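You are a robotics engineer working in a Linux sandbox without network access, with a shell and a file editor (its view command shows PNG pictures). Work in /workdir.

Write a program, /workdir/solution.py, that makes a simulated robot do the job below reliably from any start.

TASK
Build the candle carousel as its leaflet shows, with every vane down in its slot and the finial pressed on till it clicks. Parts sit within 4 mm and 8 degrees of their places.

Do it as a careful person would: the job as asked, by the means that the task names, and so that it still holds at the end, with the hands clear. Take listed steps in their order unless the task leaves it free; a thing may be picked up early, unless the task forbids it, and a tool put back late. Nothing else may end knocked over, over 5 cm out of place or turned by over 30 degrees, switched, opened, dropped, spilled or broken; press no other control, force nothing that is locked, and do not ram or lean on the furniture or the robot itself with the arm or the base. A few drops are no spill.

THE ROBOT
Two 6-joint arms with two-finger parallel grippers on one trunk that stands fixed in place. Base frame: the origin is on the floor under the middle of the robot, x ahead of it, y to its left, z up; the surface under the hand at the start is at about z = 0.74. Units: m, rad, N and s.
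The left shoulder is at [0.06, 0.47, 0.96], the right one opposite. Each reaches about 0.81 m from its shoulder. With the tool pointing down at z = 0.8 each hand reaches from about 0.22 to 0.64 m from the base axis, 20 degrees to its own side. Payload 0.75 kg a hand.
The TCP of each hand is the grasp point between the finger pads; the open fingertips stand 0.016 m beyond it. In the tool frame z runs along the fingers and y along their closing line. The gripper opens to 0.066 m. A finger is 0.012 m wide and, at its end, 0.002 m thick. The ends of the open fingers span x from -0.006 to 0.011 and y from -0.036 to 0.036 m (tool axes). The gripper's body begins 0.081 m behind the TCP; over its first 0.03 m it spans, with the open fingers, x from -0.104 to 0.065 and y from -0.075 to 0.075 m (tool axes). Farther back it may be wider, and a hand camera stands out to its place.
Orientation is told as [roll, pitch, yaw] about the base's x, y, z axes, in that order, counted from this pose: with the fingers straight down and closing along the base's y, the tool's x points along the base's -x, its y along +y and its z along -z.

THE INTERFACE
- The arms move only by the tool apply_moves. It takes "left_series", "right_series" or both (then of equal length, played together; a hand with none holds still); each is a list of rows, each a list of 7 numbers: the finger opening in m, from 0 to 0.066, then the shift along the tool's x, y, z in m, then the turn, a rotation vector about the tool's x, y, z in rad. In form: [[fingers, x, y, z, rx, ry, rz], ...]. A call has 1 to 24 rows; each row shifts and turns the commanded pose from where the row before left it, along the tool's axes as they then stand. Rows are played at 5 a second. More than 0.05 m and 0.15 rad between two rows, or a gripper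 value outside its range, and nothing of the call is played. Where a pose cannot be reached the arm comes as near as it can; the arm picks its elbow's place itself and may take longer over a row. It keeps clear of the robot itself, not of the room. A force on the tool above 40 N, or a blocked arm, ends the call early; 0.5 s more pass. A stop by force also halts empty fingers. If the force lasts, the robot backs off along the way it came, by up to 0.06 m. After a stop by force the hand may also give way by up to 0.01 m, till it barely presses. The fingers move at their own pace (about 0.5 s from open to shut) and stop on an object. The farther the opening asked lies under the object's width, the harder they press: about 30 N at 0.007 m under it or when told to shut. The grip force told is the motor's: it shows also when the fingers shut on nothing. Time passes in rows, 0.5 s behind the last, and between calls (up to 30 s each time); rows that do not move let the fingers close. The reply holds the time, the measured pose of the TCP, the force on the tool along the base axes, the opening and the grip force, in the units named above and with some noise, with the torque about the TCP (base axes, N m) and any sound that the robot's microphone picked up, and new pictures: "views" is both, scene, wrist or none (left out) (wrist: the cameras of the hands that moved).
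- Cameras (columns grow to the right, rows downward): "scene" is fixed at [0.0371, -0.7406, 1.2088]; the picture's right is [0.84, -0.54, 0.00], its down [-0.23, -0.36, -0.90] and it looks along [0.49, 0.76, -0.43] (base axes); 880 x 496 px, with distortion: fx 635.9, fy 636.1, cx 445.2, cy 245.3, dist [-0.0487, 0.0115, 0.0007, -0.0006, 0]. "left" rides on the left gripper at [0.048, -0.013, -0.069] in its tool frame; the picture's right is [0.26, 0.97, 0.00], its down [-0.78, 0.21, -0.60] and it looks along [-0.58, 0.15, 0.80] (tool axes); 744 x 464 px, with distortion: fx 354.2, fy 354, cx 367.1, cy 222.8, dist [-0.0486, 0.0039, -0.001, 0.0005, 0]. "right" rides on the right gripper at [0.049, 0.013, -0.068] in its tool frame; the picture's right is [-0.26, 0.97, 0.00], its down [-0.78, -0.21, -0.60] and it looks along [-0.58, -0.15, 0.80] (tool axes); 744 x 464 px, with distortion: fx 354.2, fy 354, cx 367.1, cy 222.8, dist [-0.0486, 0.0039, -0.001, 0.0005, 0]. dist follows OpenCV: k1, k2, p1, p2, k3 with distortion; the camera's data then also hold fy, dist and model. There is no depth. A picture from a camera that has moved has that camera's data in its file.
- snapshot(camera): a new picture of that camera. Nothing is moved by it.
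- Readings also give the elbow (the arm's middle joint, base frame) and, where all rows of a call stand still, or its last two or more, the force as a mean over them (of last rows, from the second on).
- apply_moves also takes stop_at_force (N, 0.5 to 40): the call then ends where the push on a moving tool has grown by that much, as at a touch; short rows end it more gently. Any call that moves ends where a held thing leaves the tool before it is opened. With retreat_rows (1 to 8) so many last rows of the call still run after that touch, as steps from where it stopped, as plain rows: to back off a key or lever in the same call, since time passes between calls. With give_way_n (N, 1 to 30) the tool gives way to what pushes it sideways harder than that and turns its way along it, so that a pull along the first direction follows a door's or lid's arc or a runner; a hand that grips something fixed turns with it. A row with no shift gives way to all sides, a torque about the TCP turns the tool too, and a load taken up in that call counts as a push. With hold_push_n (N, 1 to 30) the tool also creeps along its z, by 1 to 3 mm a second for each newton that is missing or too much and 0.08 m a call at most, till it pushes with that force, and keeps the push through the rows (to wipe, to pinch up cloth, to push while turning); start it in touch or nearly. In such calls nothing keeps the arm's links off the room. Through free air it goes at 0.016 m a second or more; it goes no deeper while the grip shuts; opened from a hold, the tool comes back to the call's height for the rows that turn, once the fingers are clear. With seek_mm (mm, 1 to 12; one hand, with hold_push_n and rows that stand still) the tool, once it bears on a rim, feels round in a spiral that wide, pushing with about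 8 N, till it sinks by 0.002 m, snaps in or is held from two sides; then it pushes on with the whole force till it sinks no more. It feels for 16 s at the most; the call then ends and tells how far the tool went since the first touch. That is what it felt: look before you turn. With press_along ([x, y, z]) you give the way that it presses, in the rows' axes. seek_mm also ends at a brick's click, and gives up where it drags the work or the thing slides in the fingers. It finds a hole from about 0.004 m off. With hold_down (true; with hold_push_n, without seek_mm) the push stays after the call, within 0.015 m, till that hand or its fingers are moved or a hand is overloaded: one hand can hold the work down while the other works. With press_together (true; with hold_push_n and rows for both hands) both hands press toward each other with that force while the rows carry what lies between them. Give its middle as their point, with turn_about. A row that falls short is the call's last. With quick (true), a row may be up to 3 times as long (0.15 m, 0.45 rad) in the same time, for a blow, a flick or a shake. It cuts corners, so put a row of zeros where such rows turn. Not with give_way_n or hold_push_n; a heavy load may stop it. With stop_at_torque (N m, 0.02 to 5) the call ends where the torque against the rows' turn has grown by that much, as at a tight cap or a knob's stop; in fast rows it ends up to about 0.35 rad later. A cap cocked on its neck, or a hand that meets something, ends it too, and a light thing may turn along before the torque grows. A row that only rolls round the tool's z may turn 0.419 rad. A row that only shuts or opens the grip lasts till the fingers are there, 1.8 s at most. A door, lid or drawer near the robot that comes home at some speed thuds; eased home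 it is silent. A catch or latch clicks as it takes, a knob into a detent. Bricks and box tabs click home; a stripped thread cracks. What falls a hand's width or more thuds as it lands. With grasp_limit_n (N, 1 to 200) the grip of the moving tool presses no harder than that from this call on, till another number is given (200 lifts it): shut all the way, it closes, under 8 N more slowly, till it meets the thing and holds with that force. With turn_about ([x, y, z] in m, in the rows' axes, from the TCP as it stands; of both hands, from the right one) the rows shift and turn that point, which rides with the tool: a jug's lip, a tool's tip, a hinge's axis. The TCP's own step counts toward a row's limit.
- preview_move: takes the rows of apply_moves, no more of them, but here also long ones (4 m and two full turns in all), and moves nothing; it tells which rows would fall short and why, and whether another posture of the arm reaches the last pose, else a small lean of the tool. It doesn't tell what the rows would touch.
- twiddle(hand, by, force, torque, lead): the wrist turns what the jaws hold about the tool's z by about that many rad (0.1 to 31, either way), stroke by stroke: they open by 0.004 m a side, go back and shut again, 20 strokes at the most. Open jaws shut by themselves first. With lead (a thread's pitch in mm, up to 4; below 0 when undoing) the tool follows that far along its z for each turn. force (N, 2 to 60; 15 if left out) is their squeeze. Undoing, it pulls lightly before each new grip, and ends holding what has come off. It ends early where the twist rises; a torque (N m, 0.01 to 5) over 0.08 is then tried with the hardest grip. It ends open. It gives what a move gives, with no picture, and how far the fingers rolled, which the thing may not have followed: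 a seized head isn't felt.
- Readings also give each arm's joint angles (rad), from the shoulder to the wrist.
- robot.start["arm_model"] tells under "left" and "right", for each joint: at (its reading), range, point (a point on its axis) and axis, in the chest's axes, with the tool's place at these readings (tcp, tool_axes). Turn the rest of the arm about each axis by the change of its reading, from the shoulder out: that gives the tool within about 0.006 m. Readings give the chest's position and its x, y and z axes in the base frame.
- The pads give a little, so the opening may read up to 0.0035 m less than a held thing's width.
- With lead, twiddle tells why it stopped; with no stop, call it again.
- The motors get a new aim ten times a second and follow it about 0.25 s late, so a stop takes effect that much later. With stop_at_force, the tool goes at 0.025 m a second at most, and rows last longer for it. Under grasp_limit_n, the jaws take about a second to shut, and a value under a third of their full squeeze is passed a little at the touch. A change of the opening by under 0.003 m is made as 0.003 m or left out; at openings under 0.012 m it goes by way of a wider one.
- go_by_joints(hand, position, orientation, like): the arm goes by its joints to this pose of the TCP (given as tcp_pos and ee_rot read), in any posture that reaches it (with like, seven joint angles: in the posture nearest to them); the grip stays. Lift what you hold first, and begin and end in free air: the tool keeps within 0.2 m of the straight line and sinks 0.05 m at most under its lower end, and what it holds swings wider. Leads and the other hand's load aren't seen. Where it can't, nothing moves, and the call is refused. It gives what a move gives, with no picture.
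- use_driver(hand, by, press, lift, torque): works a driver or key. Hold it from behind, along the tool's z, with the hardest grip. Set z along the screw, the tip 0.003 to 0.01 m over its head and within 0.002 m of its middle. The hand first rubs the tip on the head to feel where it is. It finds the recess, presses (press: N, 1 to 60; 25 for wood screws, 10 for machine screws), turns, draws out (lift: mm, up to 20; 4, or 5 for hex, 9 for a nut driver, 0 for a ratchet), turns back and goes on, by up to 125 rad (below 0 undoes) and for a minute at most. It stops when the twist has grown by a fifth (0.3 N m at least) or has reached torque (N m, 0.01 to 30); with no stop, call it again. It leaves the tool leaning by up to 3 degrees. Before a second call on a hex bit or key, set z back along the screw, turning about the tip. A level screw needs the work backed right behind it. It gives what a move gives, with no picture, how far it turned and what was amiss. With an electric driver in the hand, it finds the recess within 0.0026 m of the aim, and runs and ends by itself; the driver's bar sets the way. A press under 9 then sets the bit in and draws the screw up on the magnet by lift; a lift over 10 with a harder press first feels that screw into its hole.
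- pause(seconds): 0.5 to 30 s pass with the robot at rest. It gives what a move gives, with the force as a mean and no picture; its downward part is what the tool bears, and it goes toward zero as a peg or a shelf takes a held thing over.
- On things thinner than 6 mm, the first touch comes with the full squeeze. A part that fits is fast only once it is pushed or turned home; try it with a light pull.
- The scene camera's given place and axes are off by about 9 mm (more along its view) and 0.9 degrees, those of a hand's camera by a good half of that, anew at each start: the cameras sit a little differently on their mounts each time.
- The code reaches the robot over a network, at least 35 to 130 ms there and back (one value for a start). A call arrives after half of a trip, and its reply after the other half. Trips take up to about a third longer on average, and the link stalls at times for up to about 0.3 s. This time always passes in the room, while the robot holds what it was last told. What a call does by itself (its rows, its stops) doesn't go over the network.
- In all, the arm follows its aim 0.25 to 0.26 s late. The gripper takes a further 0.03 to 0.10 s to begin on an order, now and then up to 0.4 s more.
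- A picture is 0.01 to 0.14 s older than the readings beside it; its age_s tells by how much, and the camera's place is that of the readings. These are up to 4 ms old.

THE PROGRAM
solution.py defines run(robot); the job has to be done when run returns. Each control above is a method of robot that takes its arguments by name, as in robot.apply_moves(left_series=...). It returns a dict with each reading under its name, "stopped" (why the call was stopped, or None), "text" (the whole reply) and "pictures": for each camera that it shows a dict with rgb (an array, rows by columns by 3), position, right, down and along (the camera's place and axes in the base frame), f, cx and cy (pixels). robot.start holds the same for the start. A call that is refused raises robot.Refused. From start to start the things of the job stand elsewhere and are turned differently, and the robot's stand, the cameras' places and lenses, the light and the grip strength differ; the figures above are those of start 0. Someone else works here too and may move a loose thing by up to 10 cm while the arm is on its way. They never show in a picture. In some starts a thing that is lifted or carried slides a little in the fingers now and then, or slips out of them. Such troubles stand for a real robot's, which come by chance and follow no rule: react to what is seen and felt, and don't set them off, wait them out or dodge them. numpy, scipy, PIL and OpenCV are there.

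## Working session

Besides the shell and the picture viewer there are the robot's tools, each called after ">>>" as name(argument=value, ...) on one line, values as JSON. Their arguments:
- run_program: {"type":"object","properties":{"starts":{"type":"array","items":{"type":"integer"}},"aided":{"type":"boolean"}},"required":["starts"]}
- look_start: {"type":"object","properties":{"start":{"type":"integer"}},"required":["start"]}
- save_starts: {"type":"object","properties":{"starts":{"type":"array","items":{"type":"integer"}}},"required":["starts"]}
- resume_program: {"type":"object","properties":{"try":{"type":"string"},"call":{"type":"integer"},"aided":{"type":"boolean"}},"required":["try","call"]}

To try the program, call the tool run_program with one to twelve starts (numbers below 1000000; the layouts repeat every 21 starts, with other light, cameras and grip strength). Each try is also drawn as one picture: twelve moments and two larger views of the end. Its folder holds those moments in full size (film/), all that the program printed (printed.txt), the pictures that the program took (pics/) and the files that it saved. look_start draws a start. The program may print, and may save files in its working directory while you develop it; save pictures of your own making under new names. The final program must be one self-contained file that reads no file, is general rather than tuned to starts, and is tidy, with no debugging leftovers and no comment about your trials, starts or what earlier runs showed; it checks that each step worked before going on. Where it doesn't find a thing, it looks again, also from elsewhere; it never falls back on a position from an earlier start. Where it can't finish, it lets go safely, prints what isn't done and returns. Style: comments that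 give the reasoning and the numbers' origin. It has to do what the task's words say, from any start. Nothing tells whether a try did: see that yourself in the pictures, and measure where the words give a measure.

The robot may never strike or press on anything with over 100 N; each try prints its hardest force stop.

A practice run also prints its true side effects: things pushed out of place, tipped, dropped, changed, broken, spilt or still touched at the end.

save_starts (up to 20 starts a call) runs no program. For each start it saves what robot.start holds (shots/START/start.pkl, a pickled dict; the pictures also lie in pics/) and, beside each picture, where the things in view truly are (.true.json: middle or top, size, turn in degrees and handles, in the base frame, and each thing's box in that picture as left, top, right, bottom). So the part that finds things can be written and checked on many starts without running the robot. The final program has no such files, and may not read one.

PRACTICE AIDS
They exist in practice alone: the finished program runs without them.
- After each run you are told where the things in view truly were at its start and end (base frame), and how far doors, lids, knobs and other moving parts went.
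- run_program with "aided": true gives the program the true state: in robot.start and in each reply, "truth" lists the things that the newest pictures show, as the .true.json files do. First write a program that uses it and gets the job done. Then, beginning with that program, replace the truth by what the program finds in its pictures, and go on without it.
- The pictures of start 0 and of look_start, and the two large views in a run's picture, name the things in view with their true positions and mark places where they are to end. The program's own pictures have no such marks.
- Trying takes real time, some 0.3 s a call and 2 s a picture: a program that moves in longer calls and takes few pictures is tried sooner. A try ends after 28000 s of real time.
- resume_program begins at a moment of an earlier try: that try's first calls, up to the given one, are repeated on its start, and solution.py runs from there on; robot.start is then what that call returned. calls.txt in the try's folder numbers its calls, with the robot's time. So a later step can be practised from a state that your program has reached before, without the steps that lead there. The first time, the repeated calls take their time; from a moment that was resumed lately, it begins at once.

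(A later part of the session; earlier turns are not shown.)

```bash
cd /workdir; cat src/87_hands.py src/90_job.py
```

```text
# ---------------------------------------------------------------------------------------------
# Taking, passing and putting down parts
# ---------------------------------------------------------------------------------------------

def in_hand(body, slide, swivel):
    """How far a held part may be off: the pads centre and align it, but it may slide and swivel."""
    return carried_over(np.array([slide, .6 * MM, slide, .04, swivel, .04]), inv(body.T) @ shift(PADS))


# Slides (m) and swivels (rad) between the pads that are too large for one fit to follow.
SLIDES = shift(PADS) @ twist([np.eye(6)[k] * size * sign for k, size in ((0, .005), (2, .005), (4, .16))
                              for sign in (1, -1, 2, -2)]) @ shift(-PADS)


class Hands(Watch):
    """What the hands do with a part, each time with a check that it worked."""

    def holds(self, hand):
        return self.arms[hand].stance.opening > .4 * MM

    def grip_of(self, part):
        # The pads give by about 1.2 mm.
        return Grips.of(inv(part.T), self.arms[part.hand].stance.opening + 1.2 * MM)

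    def shut_on(self, hand, part, grip):
        width = self.rig.fingers(hand, 0)
        if not (self.holds(hand) and -5 * MM < width - grip.width[0] < 4 * MM):
            self.let_go(hand, max(grip.opening[0], width + 6 * MM))
            raise Trouble('the fingers did not get the %s' % part.kind.name)

    def let_go(self, hand, opening):
        self.rig.fingers(hand, opening)
        self.rig.straight(hand, self.rig.tool(hand) @ shift(-BACK_OFF * EZ), 5 * MM, learn=False)

    def track(self, views, part, slide, swivel, hand=None, others=None, wide=False):
        """Measure how a part lies in its hand, along with other bodies; gives the fitted poses."""
        hand, before = hand or part.hand, part.match

        def measured():
            return self.measure(views, {part: in_hand(part, slide, swivel), **(others or {})}, hand, 10)

        if not self.holds(part.hand):
            raise Trouble('the %s has slipped out' % part.kind.name)
        poses = measured()
        for _ in range(3 * (wide or part.match < .85 * before)):
            trials = [Body(part.shape, move @ part.T, part.hand) for move in [np.eye(4), *SLIDES]]
            for trial in trials:
                fit(views, {trial: in_hand(trial, 2 * MM, .08)}, [body for body in self.things if body is not part],
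                    6, self.arms[hand].stance)
            best = max(trials, key=lambda trial: trial.merit)
            if best.merit < trials[0].merit + .04:
                break
            part.T = best.T
            poses = measured()
        if part.match < .45:
            raise Trouble('the %s does not lie in the hand as expected' % part.kind.name)
        return poses

    def pick(self, part, hand, grip, T):
        """Take a loose part in a grip, for which the tool has to be at about T."""
        rig, arm, planned = self.rig, self.arms[hand], part.T
        self.go_home(OTHER[hand])
        rig.fingers(hand, grip.opening[0])
        # It looks from some way off first, in case the part has been moved, and again from near.
        stops = inverse(hand, shift(np.outer((.05, .025, 0), EZ)) @ T @ shift(-np.outer((2, 1.6, 1), BACK_OFF * EZ)))
        fit_for_use = ((awkwardness(arm, stops) < NEVER) & (abs(stops - stops[2]).max(1) < 1)
                       & (self.solids().least_gap(arm_parts(hand, stops, grip.opening[0])) > 12 * MM))
        views = []
        for q in [*stops[:2][fit_for_use[:2]][:1], stops[2]]:
            self.go(hand, q)
            views += rig.look(hand)
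            spread = part.kind.spread(2.5 * MM)
            spread[3:5] = np.minimum(spread[3:5], .02 if part.T[2, 2] > .9999 else 1)
            self.measure(views, {part: spread}, hand, 12)
            self.measure(views[-1:], {part: spread / 8}, hand, 4)
            if part.points > 30 and part.match < .55:
                self.forget(part)
                raise Trouble('the %s is not where it was' % part.kind.name)
        goal = part.T @ inv(planned) @ T
        if norm(between(T, goal)[:3]) > 7 * MM:
            raise Trouble('the %s has shifted' % part.kind.name)
        rig.straight(hand, goal, 5 * MM)
        rig.settle(hand, goal, PADS, 1 * MM, 4)
        try:
            self.shut_on(hand, part, grip)
        except Trouble:
            self.forget(part)
            raise
        part.T, part.hand, self.rest = inv(grip.G[0]) @ grip.open_at[0] @ inv(rig.tool(hand)) @ part.T, hand, part.T
        rig.straight(hand, shift(LIFT * EZ) @ rig.tool(hand), 5 * MM, learn=False)
        self.track(rig.look(hand), part, 2 * MM, .12, wide=True)

    def hand_over(self, part, T, held, taken):
        """Pass a part from the grip `held`, with that hand's tool at T, into the grip `taken`."""
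        rig, giver, taker = self.rig, part.hand, OTHER[part.hand]
        self.go_home(taker)
        self.go(giver, inverse(giver, T))
        rig.fingers(taker, taken.opening[0])
        self.go(taker, inverse(taker, rig.tool(giver) @ part.T @ taken.G[0] @ shift(-BACK_OFF * EZ)))
        poses = self.track(rig.look(*HANDS), part, 1.5 * MM, .06, taker, wide=True)
        if pair_costs(self.grip_of(part), taken)[0] >= NEVER:
            raise Trouble('the %s has slid in the fingers' % part.kind.name)
        there = poses[self.arms[giver].stance] @ part.T
        rig.straight(taker, there @ taken.G[0], 5 * MM)
        rig.settle(taker, there @ taken.G[0], PADS, .7 * MM, 5)
        there = inv(rig.tool(taker)) @ there
        self.shut_on(taker, part, taken)
        part.T, part.hand = there, taker
        self.let_go(giver, held.opening[0])
        self.track(rig.look(*HANDS), part, 2 * MM, .12, wide=True)

    def put_down(self, part):
        """Set a held part down on a free place of the mat: upright, as it lay, or else anyhow."""
        rig, hand, held, (mat, deep, wide), n = self.rig, part.hand, self.grip_of(part), self.mat, 150
        self.go_home(OTHER[hand])
        others = Solids((body.shape, body.T) for body in self.things if not body.hand)
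        pointing_down = tool_turn(0, DICE.uniform(.2, 1, n), DICE.uniform(-np.pi, np.pi, n)) @ part.T
        for turned_so in (np.eye(4), self.rest, pointing_down):
            T = pose(turn(2, DICE.uniform(-np.pi, np.pi, n)) @ turned_so, np.zeros(3))
            T = T @ shift(-part.shape.middle)
            T[:, :3, 3] += apply(mat, DICE.uniform(-1, 1, (n, 3)) * (deep - .06, wide - .06, 0))
            T[:, 2, 3] += mat[2, 3] - apply(T, part.shape.corners)[..., 2].min(1)
            T = T[(others.gap(part.shape, T, .04) >= .04)
                  & (self.solids(part).gap(part.shape, shift(.012 * EZ) @ T) > 8 * MM)][:40]
            if len(T):
                grips, (T,) = holding(self.solids(part), self.arms[hand], part.kind, held, T, LIFT)
                if grips.cost[0] < NEVER:
                    break
        else:
            raise Trouble('there is no place to put the %s down' % part.kind.name)
        self.go(hand, inverse(hand, shift(LIFT * EZ) @ T))
        rig.straight(hand, shift(-2 * MM * EZ) @ T, 3 * MM, learn=False)
        part.T, part.hand = rig.tool(hand) @ part.T, None
        self.forget(part)
        self.let_go(hand, held.opening[0])
# ---------------------------------------------------------------------------------------------
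# The job
# ---------------------------------------------------------------------------------------------

class Step:
    """A step of the leaflet: parts of one kind go onto seats (poses in their support's frame).
    On their way down they meet the support at the heights `entries` above the seat; a turn
    puts them off there as much as a shift of `lever` times its angle."""

    def __init__(self, name, support, seats, entries, lever=.01):
        self.kind, self.support, self.lever = KINDS[name], support, lever
        self.seats, self.entries = np.array(seats, float).reshape(-1, 4, 4), np.array(entries) * MM
        self.seats[:, :3, 3] *= MM

    def nearest(self, seats, T):
        """The seat, turned as the part's symmetry allows, that is nearest to a pose in the support's frame."""
        options = (seats[:, None] @ self.kind.turns).reshape(-1, 4, 4)
        return options[norm(between(options, T) * (30, 30, 30, 1, 1, 1)).argmin()]


STEPS = [Step('platter', 'base', shift([0, 0, 19]), [23]),
         Step('tree', 'platter', shift(TREE_PLACES), [10.2]),
         Step('post', 'base', shift(POST_PLACES), [16]),
         Step('beam', 'base', shift([0, 0, 141]), [43, 15], .06),
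         Step('taper', 'base', shift(CUP_PLACES), [12]),
         Step('hub', 'platter', shift([0, 0, 147]) @ turn(2, 30 * DEG), [18]),
         Step('vane', 'hub', SLOT_PLACES[0::2], [13.1], .015),
         Step('vane', 'hub', SLOT_PLACES[1::2], [13.1], .015),
         Step('finial', 'hub', shift([0, 0, 22]), [8])]


def support_spread(support):
    """The base is fixed; platter and hub spin freely and rock a little on their pins."""
    rock, spin = (.008, .01) if support.kind.fixed else (.015, .08)
    return np.array([1.5 * MM, 1.5 * MM, 1.5 * MM, rock, rock, spin])


class Mounting:
    """Puts a held part onto a seat, by what both hand cameras show of it and of its support."""

    def __init__(self, job, step, seat, part):
        self.job, self.rig, self.step, self.seat, self.part, self.hand = job, job.rig, step, seat, part, part.hand
        self.support, self.cameras = job.support(step), [part.hand]

    @property
    def point(self):
        return self.part.T[:3, 3]

    def tool_at(self, height):
        return shift(height * EZ) @ upright(self.support.T @ self.seat) @ inv(self.part.T)

    def off(self):
        return between(self.support.T @ self.seat, self.rig.tool(self.hand) @ self.part.T)

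    def look(self, slide=1.5 * MM, swivel=.05, wide=False):
        self.job.track(self.rig.look(*self.cameras), self.part, slide, swivel,
                       others={self.support: support_spread(self.support)}, wide=wide)
        return self.off()

    def approach(self):
        """Hold the part over its seat, and bring the other hand's camera to look from the side."""
        job, hand, other, T = self.job, self.hand, OTHER[self.hand], self.tool_at(0)
        job.go_home(other)
        job.go(hand, inverse(hand, self.tool_at(self.step.entries[0] + HOVER)))
        coming = [part[:2] for back in (0, BACK_OFF)
                  for part in arm_parts(hand, inverse(hand, T @ shift(-back * EZ)), job.grip_of(self.part).opening[0])]
        mouth = np.vstack([circle(12, self.step.entries[0] / MM + h, n=8) for h in (0, 10)]) * MM
        eye = (self.rig.tool(hand) @ self.rig.calibration.eyes[hand])[:3, 3]
        for _ in range(3):
            q = job.vantage(other, apply(self.support.T @ self.seat, mouth), .15, [eye], coming)
            if q is not None and job.go(other, q, insist=False):
                self.cameras.append(other)
                break
        self.look(2 * MM, .1, wide=True)
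        if norm(between(T, self.tool_at(0)) * (1, 1, 1, .04, .04, .01)) > 6 * MM:
            # It has slid on the way; the hand may have to stand quite otherwise now.
            route = job.route(self.step, self.seat[None], self.part)
            grips, (T,) = route.mounting(hand, job.grip_of(self.part))
            if grips.cost[0] >= NEVER or norm(between(T, self.tool_at(0))[3:]) > .05:
                raise Trouble('the %s has slid in the fingers' % self.part.kind.name)

    def enter(self, entry):
        """Line the part up just above an entry and let it down into it, till that works."""
        rig, hand = self.rig, self.hand
        for _ in range(7):
            for _ in range(3):
                # The last millimetres go along the shoulder's arc, so it starts from above on that arc.
                arc = rig.arc(hand, self.point)
                goal = shift(3.5 * MM * arc / arc[2]) @ self.tool_at(entry - .5 * MM)
                if norm(between(rig.tool(hand), goal)[:3]) > 7 * MM:
                    rig.straight(hand, goal, 4 * MM)
                rig.settle(hand, goal, self.point, .5 * MM, 8, .25, self.step.lever)
                before = self.off()
                if norm((self.look(.7 * MM, .02) - before)[:2]) < .4 * MM:
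                    break
            rig.sink(hand, self.point, self.off()[2] - entry + 6 * MM, learn=False)
            off = self.look()
            if off[2] < entry - 2.5 * MM and norm(off[:2]) < 3 * MM:
                return
            rig.sink(hand, self.point, off[2] - entry - 3 * MM, learn=False)
        raise Trouble('the %s does not go on' % self.part.kind.name)

    def lower(self):
        """Take the part down to its seat, and press lightly if it stays above it."""
        self.rig.straight(self.hand, self.tool_at(-1.5 * MM), 2.5 * MM, learn=False)
        for extra in (4, 9, 16, 0):
            gap = self.look()[2]
            if gap < 1.2 * MM or not extra:
                break
            self.rig.sink(self.hand, self.point, gap + extra * MM, learn=False)
        if gap > 3 * MM:
            raise Trouble('the %s does not go down' % self.part.kind.name)

    def run(self):
        job, rig, hand, part = self.job, self.rig, self.hand, self.part
        self.approach()
        try:
            for entry in self.step.entries:
                self.enter(entry)
            self.lower()
        except Trouble:
            if job.holds(hand):
                rig.straight(hand, shift((self.step.entries[0] + HOVER - self.off()[2]) * EZ) @ rig.tool(hand),
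                             3 * MM, learn=False)
            raise
        opening = job.grip_of(part).opening[0]
        part.T, part.hand = self.support.T @ self.seat, None
        job.let_go(hand, opening)
        if not job.confirm(self.step, part, rig.look(*self.cameras), hand):
            job.forget(part)
            raise Trouble('the %s does not sit in its place' % part.kind.name)


class Job(Hands):
    """Works through the leaflet."""

    MOST_TROUBLES = 30

    def __init__(self, robot):
        super().__init__(robot)
        self.shunned, self.trying, self.rest = [], None, np.eye(4)

    def support(self, step):
        return self.all_of(step.support)[0]

    def route(self, step, seats, part, wary=True):
        return Route(self.arms, step.kind, self.solids(part, wary=wary), self.support(step).T @ seats,
                     step.entries[0], self.shunned)

    def free_seats(self, step):
        taken = [body.T[:3, 3] for body in self.all_of(step.kind.name) if body in self.mounted]
        return step.seats[[all(norm(T[:3, 3] - p) > 8 * MM for p in taken) for T in self.support(step).T @ step.seats]]

    def due(self):
        return next((step for step in STEPS if len(self.free_seats(step))), None)

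    def seat_order(self, step):
        """The free seats; first those that would lose most by waiting until the others are taken."""
        seats, support, now, losses = self.free_seats(step), self.support(step), self.solids(), []
        for k, seat in enumerate(support.T @ seats if len(seats) > 1 else ()):
            later = Solids(now.placed + [(step.kind.shape, T) for T in support.T @ np.delete(seats, k, 0)])
            a, b = (sum(min(holding(solids, arm, step.kind, GRIPS[step.kind.name], seat, step.entries[0] + HOVER)[0].cost.min(), 5)
                        for arm in self.arms.values()) for solids in (now, later))
            losses.append(b - a + seat[0, 3])
        return seats[np.argsort(losses or [0])[::-1], None]

    def choose(self, step, seats):
        """The loose part that is easiest to take to a seat, with its hand, grip and tool pose; or None."""
        plans = []
        for skewed, wary in ((False, True), (True, True), (True, False)):
            for part in self.loose(step.kind.name):
                route = self.route(step, seats, part, wary)
                cost, hand, chain, _ = route.plan({hand: route.picks(hand, part, skewed) for hand in HANDS})
                plans.append((cost + 2 * (not wary), part, hand, chain, route))
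                if cost < 1.5:
                    break
            if min(plan[0] for plan in plans) < 7:
                break
        cost, part, hand, chain, route = min(plans, key=lambda plan: plan[0])
        if cost < NEVER:
            return part, hand, chain[0], route.holding(hand, chain[0], part.T, LIFT)[1][0]

    def confirm(self, step, part, views, hand):
        """Count a part as mounted if the views show it on a free seat, well within the task's limits."""
        support, seats = self.support(step), self.free_seats(step)
        for spread in (2.5 * MM, 1.5 * MM):
            self.measure(views, {part: part.kind.spread(spread), support: support_spread(support)}, hand, 10)
        T = inv(support.T) @ part.T
        off = between(step.nearest(seats, T), T)
        if part.match > .55 and norm(off[:2]) < 3 * MM and off[2] < 2.2 * MM and norm(off[3:5]) < 6 * DEG:
            self.mounted[part] = support
        return part in self.mounted

    def find_again(self, step):
        """Look for what was lost or never found; what was lost over its seat may well sit in it."""
        views = []
        for T in self.support(step).T @ self.free_seats(step):
            if step.kind.name in self.missing() and any(
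                    norm(body.middle - apply(T, step.kind.shape.middle)) < .05 for body in self.lost):
                skin = step.kind.shape.skin[:, :3]
                self.look_round(apply(T, skin[spread_out(skin, 20)]), views)
                part = refine(views, step.kind, [T], self.things)
                if part.match > .66:
                    self.things.append(part)
                    self.confirm(step, part, views, views[-1].hand)
        self.search(views)
        if len(self.free_seats(step)) and not self.loose(step.kind.name):
            raise Trouble('no %s is to be found' % step.kind.name)

    def bring(self, step):
        """Take one part to one of the step's free seats, or as far as it can be taken for now."""
        part, order = self.load('left') or self.load('right'), self.seat_order(step)
        if part and part.kind is not step.kind:
            return self.put_down(part)
        if not part:
            if self.lost or not self.loose(step.kind.name):
                return self.find_again(step)
            k, choice = next(((k, choice) for k, seats in enumerate(order) if (choice := self.choose(step, seats))), (0, None))
            if not choice:
                raise Trouble('no %s can be taken to its place' % step.kind.name)
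            part, self.trying, order = choice[0], choice[3], order[k:]
            self.pick(*choice)
        for seats in order:
            for _ in range(4):
                route, held = self.route(step, seats, part), self.grip_of(part)
                cost, hand, chain, T = route.plan({part.hand: held})
                if cost >= NEVER:
                    break
                if len(chain) == 1:
                    self.trying = route.mounting(hand, held)[1][0]
                    seat = step.nearest(seats, inv(self.support(step).T) @ self.trying @ part.T)
                    return Mounting(self, step, seat, part).run()
                self.hand_over(part, T, *chain[:2])
        self.put_down(part)
        raise Trouble('the %s could not be taken to its place in that grip' % step.kind.name)

    def recover(self, trouble):
        """Take note of what went wrong, so that the next try is another one."""
        print('Trying again, since %s.' % trouble)
        if self.trying is not None:
            self.shunned.append(self.trying)
        for hand in HANDS:
            if self.load(hand) and not self.holds(hand):
                self.forget(self.load(hand))

    def build(self):
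        troubles = 0
        while step := self.due():
            self.trying = None
            try:
                self.bring(step)
            except Trouble as trouble:
                troubles += 1
                if troubles > self.MOST_TROUBLES:
                    raise
                self.recover(trouble)
```

```bash
cd /workdir; cat src/30_shape.py src/50_fit.py dev/harness.py
```

```text
# ---------------------------------------------------------------------------------------------
# Shapes: their outlines as a camera sees them, what they hide, and points on their surface
# ---------------------------------------------------------------------------------------------

MOST_PLANES = 18


def spaced(length, step):
    n = max(1, int(round(length / step)))
    return (np.arange(n) + .5) / n


def spread_out(P, count):
    """Indices of points that cover the given ones evenly."""
    chosen, gap = [], norm(P - P.mean(0))
    for _ in range(min(count, len(P))):
        chosen.append(gap.argmax())
        gap = np.minimum(gap if len(chosen) > 1 else np.inf, norm(P - P[chosen[-1]]))
    return chosen


class Piece:
    """Part of a shape. Rows of `edges`: point, direction, the two faces' normals, colour."""

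    def __init__(self):
        self.edges, self.limbs, self.hulls, self.skin = [], [], [], []

    def add_edge(self, P, along, n1, n2, colour):
        self.edges.append(np.hstack(np.broadcast_arrays(P, along, n1, n2) + (np.full((len(P), 1), colour),)))

    def add_skin(self, P, normal, colour):
        self.skin.append(np.hstack(np.broadcast_arrays(P, normal) + (np.full((len(P), 1), colour),)))


class Turned(Piece):
    """A solid of revolution; the profile (radius, height) runs outwards, up and back in."""

    def __init__(self, colour, profile, at=(0, 0, 0), step=1.5):
        super().__init__()
        at, profile = np.array(at, float), np.array(profile, float)
        steps = np.diff(profile, axis=0)
        normals = unit(steps[:, ::-1] * [1, -1])

        def ring(radius, height, fractions):
            out = np.c_[np.cos(2 * np.pi * fractions), np.sin(2 * np.pi * fractions), 0 * fractions]
            return at + radius * out + height * EZ, out

        for k, ((r, z), (dr, dz), (nr, nz)) in enumerate(zip(profile, steps, normals)):
            if k and r > 0 and angle_between(np.r_[normals[k - 1], 0], [nr, nz, 0]) > 25 * DEG:
                P, out = ring(r, z, spaced(max(2 * np.pi * r, 10 * step), step))
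                before = normals[k - 1, 0] * out + normals[k - 1, 1] * EZ
                self.add_edge(P, cross(EZ, out), before, nr * out + nz * EZ, colour)
            if dz > 0:
                for t in spaced(np.hypot(dr, dz), step):
                    self.limbs.append([at[0], at[1], at[2] + z + t * dz, r + t * dr, nr, nz, colour])
                corners = np.arange(16) / 16
                self.hulls.append(np.vstack([ring(r, z, corners)[0], ring(r + dr, z + dz, corners)[0]]))
            if dz >= 0:
                for t in spaced(np.hypot(dr, dz), 2 * step):
                    P, out = ring(r + t * dr, z + t * dz, spaced(max(2 * np.pi * (r + t * dr), 12 * step), 2 * step))
                    self.add_skin(P, nr * out + nz * EZ, colour)


class Solid(Piece):
    """The convex solid round the given corners."""

    def __init__(self, colour, corners, step=1.5):
        super().__init__()
        corners = np.array(corners, float)
        hull = ConvexHull(corners)
        self.hulls.append(corners)
        normals = hull.equations[:, :3]
        for i, (face, neighbours) in enumerate(zip(hull.simplices, hull.neighbors)):
            for k, j in enumerate(neighbours):
                if j > i and angle_between(normals[i], normals[j]) > 1 * DEG:
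                    a, b = corners[np.delete(face, k)]
                    self.add_edge(a + np.outer(spaced(norm(b - a), step), b - a), unit(b - a),
                                  normals[i], normals[j], colour)
        for plane in distinct(hull.equations):
            u = unit(cross(plane[:3], EX if abs(plane[0]) < .9 else EY))
            axes = np.array([u, cross(plane[:3], u)])
            flat = corners[abs(corners @ plane[:3] + plane[3]) < 1e-3] @ axes.T
            if len(flat):
                spans = [lo + (hi - lo) * spaced(hi - lo, 2 * step) for lo, hi in zip(flat.min(0), flat.max(0))]
                P = np.c_[tuple(grid(*spans))] @ axes - plane[3] * plane[:3]
                self.add_skin(P[(P @ normals.T + hull.equations[:, 3]).max(1) < 1e-3], plane[:3], colour)


class Hole(Piece):
    """The rim of a hole in a level face; its corners run anticlockwise seen from outside."""

    def __init__(self, colour, corners, facing=EZ, step=1.5):
        super().__init__()
        corners = np.array(corners, float)
        for a, b in zip(corners, np.roll(corners, -1, 0)):
            along = unit(b - a)
            self.add_edge(a + np.outer(spaced(norm(b - a), step), b - a), along, facing, cross(facing, along), colour)


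def distinct(planes):
    return planes[np.unique(planes.round(4) + 0., axis=0, return_index=True)[1]]


def box(x, y, z):
    return np.array(list(itertools.product(x, y, z)), float)


def circle(radius, z, at=(0, 0), n=16, start=0.):
    a = start + np.arange(n) * 2 * np.pi / n
    return np.c_[at[0] + radius * np.cos(a), at[1] + radius * np.sin(a), np.full(n, z)]


class Shape:
    """A rigid thing made of pieces. These are given in millimetres, and kept in metres."""

    def __init__(self, *pieces, feelers=256):
        def gather(name, width, lengths):
            rows = np.vstack([np.zeros((0, width))] + [r for p in pieces for r in getattr(p, name)])
            rows[:, :lengths] *= MM
            return rows

        self.edges, self.limbs, self.skin = gather('edges', 13, 3), gather('limbs', 7, 4), gather('skin', 7, 3)
        self.hulls = hulls = [h * MM for p in pieces for h in p.hulls]
        self.corners, self.feelers = np.vstack(hulls), feelers
        self.planes = np.tile([0, 0, 0, -1.], (len(hulls), MOST_PLANES, 1))
        for planes, corners in zip(self.planes, hulls):
            found = distinct(ConvexHull(corners / MM).equations) * [1, 1, 1, MM]
            planes[:len(found)] = found
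        self.centres = np.array([(h.min(0) + h.max(0)) / 2 for h in hulls])
        self.radii = np.array([norm(h - c).max() for h, c in zip(hulls, self.centres)])
        self.middle = (self.corners.min(0) + self.corners.max(0)) / 2
        self.radius = norm(self.corners - self.middle).max()
        # What lies inside another piece is no part of the surface.
        self.edges = self.edges[self.distance(self.edges[:, :3]) > -.2 * MM]
        self.skin = self.skin[self.distance(self.skin[:, :3] + .4 * MM * self.skin[:, 3:6]) > 0]

    @cached_property
    def bunches(self):
        """So many `feelers` spread over the surface, in bunches of 16, with their bounding balls."""
        P = np.vstack([self.corners, self.edges[:, :3], self.skin[:, :3]])
        corners = np.unique(self.corners, axis=0)[:self.feelers // 4 * (not len(self.limbs))]
        P = np.vstack([corners, P[spread_out(P, self.feelers - len(corners))]])
        P = np.resize(P, (1, self.feelers, 3))
        while P.shape[1] > 16:
            P = np.array([B[np.argsort(B[:, np.ptp(B, axis=0).argmax()])] for B in P]).reshape(2 * len(P), -1, 3)
        centres = (P.min(1) + P.max(1)) / 2
        return P, centres, norm(P - centres[:, None]).max(1)

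    def distance(self, P):
        """Signed distance of points from the surface (too small, if anything, near corners)."""
        nearest = np.full(P.shape[:-1], np.inf)
        for planes in self.planes:
            planes = planes[norm(planes[:, :3]) > 0]
            nearest = np.minimum(nearest, (P @ planes[:, :3].T + planes[:, 3]).max(-1))
        return nearest

    def outline(self, eye):
        """Edges that face the eye: points, directions, outward normals, colours, and whether
        each borders on the background rather than on another face."""
        P, along, n1, n2 = (self.edges[:, k:k + 3] for k in (0, 3, 6, 9))
        to_eye = unit(eye - P)
        c1, c2 = (n1 * to_eye).sum(1), (n2 * to_eye).sum(1)
        border = c1 * c2 < 0
        # A face seen almost edge-on puts two edges on one another; the inner one is left out.
        keep = border | ((np.minimum(c1, c2) > .2) & ((n1 * n2).sum(1) < .8))
        found = [(P[keep], along[keep], (n1 + n2)[keep], self.edges[keep, 12], border[keep])]
        axis, radius, nr, nz, colour = self.limbs[:, :3], *self.limbs[:, 3:].T
        to_eye = eye - axis
        cosine = (radius - to_eye[:, 2] * nz / nr) / np.maximum(norm(to_eye[:, :2]), 1e-6)
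        keep = abs(cosine) < .98
        for side in (1, -1):
            a = heading(to_eye[keep]) + side * np.arccos(cosine[keep])
            out = np.c_[np.cos(a), np.sin(a), 0 * a]
            normal = nr[keep, None] * out + nz[keep, None] * EZ
            found.append((axis[keep] + radius[keep, None] * out, cross(normal, cross(EZ, out)), normal,
                          colour[keep], np.ones(len(a), bool)))
        return [np.concatenate(column) for column in zip(*found)]

    def hides(self, P, eye, margin=-.12 * MM):
        """Which points are hidden from the eye by this shape, grown by the margin."""
        hidden = np.zeros(len(P), bool)
        ray = P - eye
        length, to_centre = norm(ray), self.centres - eye
        ahead = np.clip(ray @ to_centre.T / length[:, None], 0, length[:, None])
        aside = (to_centre ** 2).sum(1) - 2 * ahead * (ray @ to_centre.T) / length[:, None] + ahead ** 2
        i, k = np.nonzero(aside < (self.radii + max(margin, 0)) ** 2)
        if len(i):
            height = (self.planes[..., :3] @ eye + self.planes[..., 3] - margin)[k]
            slope = (self.planes[k, :, :3] @ ray[i, :, None])[..., 0]
            with np.errstate(divide='ignore', invalid='ignore'):
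                at = -height / slope
            enter = np.where(slope < 0, at, 0).max(1)
            leave = np.where(slope > 0, at, 1).min(1)
            hidden[i[np.maximum(enter, 0) < np.minimum(leave, 1)]] = True
        return hidden
# ---------------------------------------------------------------------------------------------
# Fitting known shapes to the edges in pictures
# ---------------------------------------------------------------------------------------------

class Body:
    """A shape and its pose: in the room, or in the tool frame of the hand that holds it."""

    def __init__(self, shape, T, hand=None, kind=None):
        self.shape, self.T, self.hand, self.kind = shape, T, hand, kind
        self.match = self.merit = self.points = 0.

    @property
    def middle(self):
        return apply(self.T, self.shape.middle)

    def pose(self, stances):
        return self.T if self.hand is None else stances[self.hand].T @ self.T


def sample(image, uv):
    """Bilinear values of an image at any array of pixel positions."""
    flat = uv.reshape(-1, 2).astype(np.float32)
    rows = np.concatenate([flat, np.zeros((-len(flat) % 1024 or 1024 * (not len(flat)), 2), np.float32)])
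    values = cv2.remap(image, rows.reshape(-1, 1024, 2), None, cv2.INTER_LINEAR, borderMode=cv2.BORDER_REPLICATE)
    return values.reshape((-1,) + image.shape[2:])[:len(flat)].reshape(uv.shape[:-1] + image.shape[2:])


def unhidden(P, eye, placed):
    """Which points the eye sees past the placed shapes, given as (shape, pose, margin)."""
    seen = np.ones(len(P), bool)
    if len(P):
        rays = P - eye
        towards = unit(rays.mean(0))
        cone, depth = angle_between(rays, towards).max(), norm(rays).max()
        for shape, T, margin in placed:
            middle = apply(T, shape.middle) - eye
            radius = shape.radius + max(margin, 0)
            if norm(middle) > radius and (norm(middle) - radius > depth or
                                          angle_between(middle, towards) > cone + np.arcsin(radius / norm(middle))):
                continue
            back = inv(T)
            seen[seen] = ~shape.hides(apply(back, P[seen]), apply(back, eye), margin)
    return seen


class Outline:
    """The edges of a placed shape that a view shows, as points with their normals in the picture."""

    def __init__(self, view, camera, shape, T, screens=(), spacing=3.):
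        eye = camera[:3, 3]
        P, along, out, colour, border = shape.outline(apply(inv(T), eye))
        to_camera = inv(camera) @ T
        C = apply(to_camera, P)
        uv = view.pixels(C)
        run = view.pixels(apply(to_camera, P + .1 * MM * along)) - uv
        normal = unit(run[:, ::-1] * [1, -1])
        normal *= np.sign(((view.pixels(apply(to_camera, P + .1 * MM * out)) - uv) * normal).sum(1) + 1e-12)[:, None]
        # Points lie about 1.5 mm apart on the shape; thin them out to the spacing in pixels.
        share = np.minimum(15 * norm(run) / spacing, 1) * view.contains(uv, 4) * (C[:, 2] > .01)
        keep = np.nonzero(np.diff(np.floor(np.cumsum(np.r_[.5, share]))) > 0)[0]
        keep = keep[unhidden(apply(T, P[keep]), eye, [(shape, T, -.12 * MM)])]
        self.in_picture = len(keep)
        keep = keep[unhidden(apply(T, P[keep]), eye, screens)]
        self.P, self.uv, self.normal = P[keep], uv[keep], normal[keep]
        self.colour, self.border = colour[keep].astype(int), border[keep]

    def search(self, view, reach):
        """The three most likely edges across each point, within so many pixels."""
        s = np.arange(-2 * reach - 4, 2 * reach + 5) / 2
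        line = self.uv[:, None] + s[:, None] * self.normal[:, None]
        side = self.normal[:, None, ::-1] * [1, -1]
        profile = np.mean([sample(view.smooth, line + k * side) for k in (-1, 0, 1)], 0)
        slope = norm(profile[:, 4:-2] - profile[:, 2:-4])
        before, peak, after = slope[:, :-2], slope[:, 1:-1], slope[:, 2:]
        weight = ((peak >= before) & (peak > after)) * np.maximum(peak - 2.5, 0) / (peak + 10)
        place = s[4:-4] + .25 * (after - before) / np.maximum(2 * peak - before - after, 1e-3)
        # A border has the shape's colour on its inner side, and mostly another one outside.
        alike = likeness(profile, self.colour[:, None])
        inside, outside = alike[:, :-8], alike[:, 8:]
        weight *= np.where(self.border[:, None], (.15 + .85 * inside) * (1 - .5 * outside),
                           .05 + .45 * np.maximum(inside, outside))
        best = np.argsort(-weight, 1)[:, :3]
        self.offsets, self.weights = np.take_along_axis(place, best, 1), np.take_along_axis(weight, best, 1)


def fit(views, spreads, scenery=(), reach=6, anchor=None, riders=()):
    """Move bodies onto their edges in the views.

    `spreads` tells for each body how far off it may be, along and about its own axes (or gives
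    the covariance). `riders` are pairs of a further body and the one that it helps to place;
    those in `scenery` only hide things. The arms are allowed the calibration's rest, except for
    the stance `anchor`: the result then holds for that arm as it stands. Each body gets `points`,
    the number of border points looked for, `match`, the share of them found, and `merit`, which
    also counts inner edges. Gives the fitted poses of bodies and stances."""
    leaders = {body: body for body in spreads} | dict(riders)
    bodies = list(leaders)
    stances = list(dict.fromkeys(v.stances[h] for v in views for h in [v.hand] + [b.hand for b in bodies] if h))
    slot = {item: slice(6 * k, 6 * k + 6) for k, item in enumerate([*spreads, *stances])}
    pairs = list(itertools.product(views, bodies))
    # Between the two arms more is left than between two stances of one.
    rests = [Calibration.REST * (1 if anchor is None else 0 if s is anchor else 1.5 if s.hand == anchor.hand else 5)
             for s in stances]
    # Blur and glare make a thing look a little fatter or thinner; that is one more unknown for each view.
    spread = np.concatenate([np.zeros(6 * len(spreads))] + rests + [np.full(len(pairs), .25)]) + 1e-7
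    x, prior = np.zeros(len(spread)), np.diag(spread ** -2)
    for body, given in spreads.items():
        prior[slot[body], slot[body]] = np.linalg.inv(np.diag(given ** 2 + 1e-14) if given.ndim == 1 else given)

    def poses():
        moves = twist(x[:6 * len(slot)].reshape(-1, 6))
        T = {item: item.T @ move for item, move in zip(slot, moves)}
        return T | {rider: T[leader] @ inv(leader.T) @ rider.T for rider, leader in riders}

    def placed(view, body, T):
        if body.hand is None:
            return T.get(body, body.T)
        holder = view.stances[body.hand]
        return T.get(holder, holder.T) @ T.get(body, body.T)

    rounds = [(reach, (reach / 1.5, reach / 2, reach / 3))] * (reach > 4) + [(4, (2.5, 1.8, 1.3)), (2, (1., .8, .7, .7))]
    for reach, widths in rounds:
        T, outlines = poses(), []
        for view, body in pairs:
            screens = view.grippers() + [(b.shape, placed(view, b, T), .4 * MM)
                                         for b in dict.fromkeys(bodies + list(scenery)) if b is not body]
            outline = Outline(view, T[view.stances[view.hand]] @ view.eyes[view.hand], body.shape,
                              placed(view, body, T), screens)
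            outline.search(view, reach)
            outlines.append(outline)
        for width in widths:
            T, H, g = poses(), prior, prior @ x
            for k, ((view, body), outline) in enumerate(zip(pairs, outlines), 6 * len(slot)):
                if not len(outline.P):
                    continue
                own = view.stances[view.hand]
                camera, at = T[own] @ view.eyes[view.hand], placed(view, body, T)
                P = apply(at, outline.P)
                C = apply(inv(camera), P)
                moved = ((view.pixels(C) - outline.uv) * outline.normal).sum(1) + x[k] * outline.border
                miss = moved[:, None] - outline.offsets
                likely = outline.weights * np.exp(-.5 * (miss / width) ** 2)
                outline.found = (outline.weights * (abs(miss) < 1.2)).max(1)
                share = likely / (likely.sum(1, keepdims=True) + .06)
                weight = share.sum(1)
                miss = (share * miss).sum(1) / np.maximum(weight, 1e-9)
                pull = np.stack([((view.pixels(C + 1e-6 * e) - view.pixels(C)) * outline.normal).sum(1)
                                 for e in np.eye(3)], 1) * 1e6 @ camera[:3, :3].T
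                J = np.zeros((len(P), len(x)))
                J[:, k] = outline.border
                movers = [(leaders[body], placed(view, leaders[body], T), 1), (own, T[own], -1)]
                if body.hand:
                    movers.append((view.stances[body.hand], T[view.stances[body.hand]], 1))
                for item, F, sign in movers:
                    J[:, slot[item]] += sign * np.c_[pull @ F[:3, :3], cross(P - F[:3, 3], pull) @ F[:3, :3]]
                weighted = J.T * weight / width ** 2
                H, g = H + weighted @ J, g + weighted @ miss
            x -= np.linalg.solve(H, g)
    T = poses()
    for body in bodies:
        found, border = np.hstack([np.zeros((2, 0))] + [[np.minimum(o.found / .22, 1), o.border]
                                                        for (_, b), o in zip(pairs, outlines) if b is body and len(o.P)])
        body.points, body.match = border.sum(), found @ border / max(border.sum(), 1)
        body.merit = body.match + .15 * np.log(1 + found.sum())
    for body in spreads:
        body.T = T[body]
    return T
"""Development wrapper: logs, checkpoints, stored views."""
import os;os.environ['OMP_NUM_THREADS']=os.environ['OPENBLAS_NUM_THREADS']='1'
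import sys,time,pickle,traceback,glob,io
sys.path.insert(0,'/workdir/dev')
import sol
from sol import *
np.set_printoptions(precision=1,suppress=True,linewidth=220)
KNOWN={('kind',n):k for n,k in KINDS.items()};KNOWN.update({('shape',n):k.shape for n,k in KINDS.items()})
IDS={id(v):k for k,v in KNOWN.items()}
class Rec:
    def __init__(s,robot,n=0): s._r=robot;s.start=robot.start;s.Refused=robot.Refused;s.n=n;s.t=robot.start.get('t',0);s.truth=None
    def __getattr__(s,k):
        def f(**kw):
            s.n+=1;r=getattr(s._r,k)(**kw);s.t=r.get('t',s.t)
            if r.get('truth'): s.truth=r['truth']
            t=r.get('text','');x=[l for l in t.splitlines() if any(w in l.lower() for w in('sound','heard','click','thud','short','left the tool'))]
            if r.get('stopped') or x: log('   !',k,r.get('stopped'),x)
            return r
        return f
class P(pickle.Pickler):
    def persistent_id(s,o): return ('robot',) if isinstance(o,Rec) else IDS.get(id(o))
def dump(o,f):
    with open(f,'wb') as h: P(h).dump(o)
def undump(f,robot=None):
    class U(pickle.Unpickler):
        def persistent_load(s,k): return robot if k==('robot',) else KNOWN[k]
    return U(open(f,'rb')).load()
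def _gs(s):
    d={k:v for k,v in s.__dict__.items() if k!='smooth'};d['rgb']=cv2.imencode('.png',d['rgb'])[1];return d
def _ss(s,d):
    s.__dict__.update(d)
    if s.rgb.ndim<3: s.rgb=cv2.imdecode(s.rgb,1)
View.__getstate__=_gs;View.__setstate__=_ss
R=None;LOG=None
def log(*a,show=False):
    global LOG
    if LOG is None: LOG=open('log.txt','w')
    print('%4d %4.0f'%(R.n,R.t) if R else '',*a,file=LOG,flush=True)
    if show: print('%d %.0f'%(R.n,R.t),*a,flush=True)
def mm(x): return np.r_[x[:3]*1e3,x[3:]/DEG]
def wrapm(cls,name):
    def deco(f):
        orig=getattr(cls,name);setattr(cls,name,lambda self,*a,**k:f(orig,self,*a,**k))
    return deco
STATE={'m':0}
@wrapm(Watch,'measure')
def _(orig,s,views,spreads,hand,*a,**k):
    b0={b:b.T for b in spreads};STATE['m']+=1;nm='m_%04d.pkl'%R.n
    P_=orig(s,views,spreads,hand,*a,**k)
    o=' '.join('%s %.2f/%d %s'%(b.kind.name,b.match,b.points,mm(between(T,b.T))) for b,T in b0.items())
    if len(b0)>1:
        X=[b.pose(s.rig.stances) for b in b0];o=o[:0]+' '.join('%s %.2f/%d d%.1f'%(b.kind.name,b.match,b.points,norm(between(T,b.T)[:3])*1e3) for b,T in b0.items())+' rel %s'%mm(between(X[1],X[0]))
    st=[mm(between(x.T,T))[:3] for x,T in P_.items() if isinstance(x,Stance) and x is not s.arms[hand].stance]
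    log('   fit',hand[0],len(views),o,*st)
    dump((views,list(spreads),s.things,{x:T for x,T in P_.items() if isinstance(x,Stance)},b0,spreads),nm);return P_
@wrapm(Rig,'settle')
def _(orig,s,hand,goal,point,*a,**k):
    n=R.n;r=orig(s,hand,goal,point,*a,**k);log('   settle',hand[0],R.n-n,'%.2f'%(r*1e3),(apply(s.tool(hand),point)-apply(goal,point))*1e3);return r
@wrapm(Rig,'sink')
def _(orig,s,hand,point,depth,**k):
    p=apply(s.tool(hand),point);orig(s,hand,point,depth,**k);log('   sink %.1f'%(depth*1e3),(apply(s.tool(hand),point)-p)*1e3,'F',np.array(s.reply[hand+'_ft_force']))
@wrapm(Rig,'straight')
def _(orig,s,hand,goal,*a,**k):
    orig(s,hand,goal,*a,**k);log('   straight',hand[0],(s.tool(hand)-goal)[:3,3]*1e3,'F',np.array(s.reply[hand+'_ft_force']),'o %.1f'%(s.reply[hand+'_opening']*1e3))
@wrapm(Rig,'fingers')
def _(orig,s,hand,o,**k):
    r=orig(s,hand,o,**k);log('   fingers',hand[0],'%.1f->%.1f'%(o*1e3,r*1e3),s.reply[hand+'_grasp_force']);return r
@wrapm(Hands,'pick')
def _(orig,s,part,hand,grip,T):
    log(' pick',part.kind.name,hand,part.T[:3,3]*1e3,'up',part.T[2,:3],'w %.1f cost %.1f tilt %.0f skew %.0f'%(grip.width[0]*1e3,grip.cost[0],np.arccos(-T[2,2])/DEG,norm(between(grip.G[0],grip.open_at[0])[3:])/DEG),'at',apply(grip.G[0],PADS)*1e3);return orig(s,part,hand,grip,T)
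@wrapm(Hands,'hand_over')
def _(orig,s,part,T,held,taken):
    checkpoint(s);log(' handover',part.hand,T[:3,3]*1e3,'w %.1f'%(taken.width[0]*1e3),'at',apply(taken.G[0],PADS)*1e3);return orig(s,part,T,held,taken)
@wrapm(Mounting,'run')
def _(orig,s):
    checkpoint(s.job);log(' mount',s.part.kind.name,s.hand,s.seat[:3,3]*1e3,'tilt %.0f'%(np.arccos(-s.tool_at(0)[2,2])/DEG));return orig(s)
@wrapm(Job,'confirm')
def _(orig,s,step,part,*a):
    seats=s.free_seats(step);r=orig(s,step,part,*a);T=inv(s.support(step).T)@part.T;log(' mounted' if r else ' NOT mounted',part.kind.name,mm(between(step.nearest(seats,T),T)),'%.2f'%part.match);return r
@wrapm(Job,'recover')
def _(orig,s,t):
    log(traceback.format_exc(limit=-3).replace('/workdir/dev/','')[-420:] if 0 else '',' TROUBLE',t,[f.name for f in traceback.extract_tb(t.__traceback__) if f.name not in('_','<lambda>')][1:]);checkpoint(s,'tr');STATE['t']=STATE.get('t',0)+1
    if STATE['t']>STATE.get('most',99): raise RuntimeError('enough')
    return orig(s,t)
@wrapm(Hands,'put_down')
def _(orig,s,part):
    log(' put down',part.kind.name,part.hand);return orig(s,part)
@wrapm(Watch,'forget')
def _(orig,s,b):
    orig(s,b);log(' forget',b.kind.name,s.lost[-1].middle*1e3)
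@wrapm(Job,'bring')
def _(orig,s,*a):
    checkpoint(s);return orig(s,*a)
@wrapm(Watch,'detect')
def _(orig,s,views,P_,least):
    dump((views,s.things,P_,least),'d_%04d.pkl'%R.n);n=len(s.things);orig(s,views,P_,least);log(' detect',len(views),' '.join('%s %.2f'%(b.kind.name[:4],b.match)+(' %s up %.2f'%(b.T[:3,3]*1e3,b.T[2,2]) if n else '') for b in s.things[n:]),'missing',s.missing(),show=bool(n))
MOVES=[]
@wrapm(Rig,'follow')
def _(orig,s,paths,**k):
    pre={h:(s.arms[h].stance.q.copy(),s.arms[h].aim.copy(),{w:v.copy() for w,v in s.arms[h].learnt.items()},s.arms[h].aims(p-s.arms[h].offsets)) for h,p in paths.items()}
    orig(s,paths,**k)
    for h,p in paths.items():
        a=s.arms[h];q0,a0,L,(aims,way)=pre[h]
        MOVES.append(dict(n=R.n,h=h,q0=q0,a0=a0,L=L,aims=np.array(aims),way=way,path=p-a.offsets,q=a.stance.q,aim=a.aim,learn=k.get('learn',True),grip=a.grip))
def checkpoint(job,name='ck'):
    rp=job.rig.reply;job.rig.reply={k:v for k,v in rp.items() if k!='pictures' and k not in HANDS and k!='scene'};dump(job,name+'_%04d.pkl'%R.n);job.rig.reply=rp
def start(robot):
    """-> job, resumed"""
    global R
    if robot.start.get('t',0)>1:
        run,n=open('/workdir/resume.txt').read().split();R=Rec(robot,int(n));job=undump('/workdir/runs/%s/ck_%04d.pkl'%(run,int(n)),R)
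        log('resume; tcp diff',[(np.array(robot.start[h+'_tcp_pos'])-job.rig.reply[h+'_tcp_pos'])*1e3 for h in HANDS] if 'left_tcp_pos' in robot.start else '-');return job,True
    R=Rec(robot);return Job(R),False
def guarded(f):
    t=time.process_time()
    try: f()
    except Exception as e: log(traceback.format_exc(limit=-4));log('FAILED',repr(e),show=True)
    pickle.dump(MOVES,open('moves.pkl','wb'));log('cpu %.0f'%(time.process_time()-t),show=True)
```

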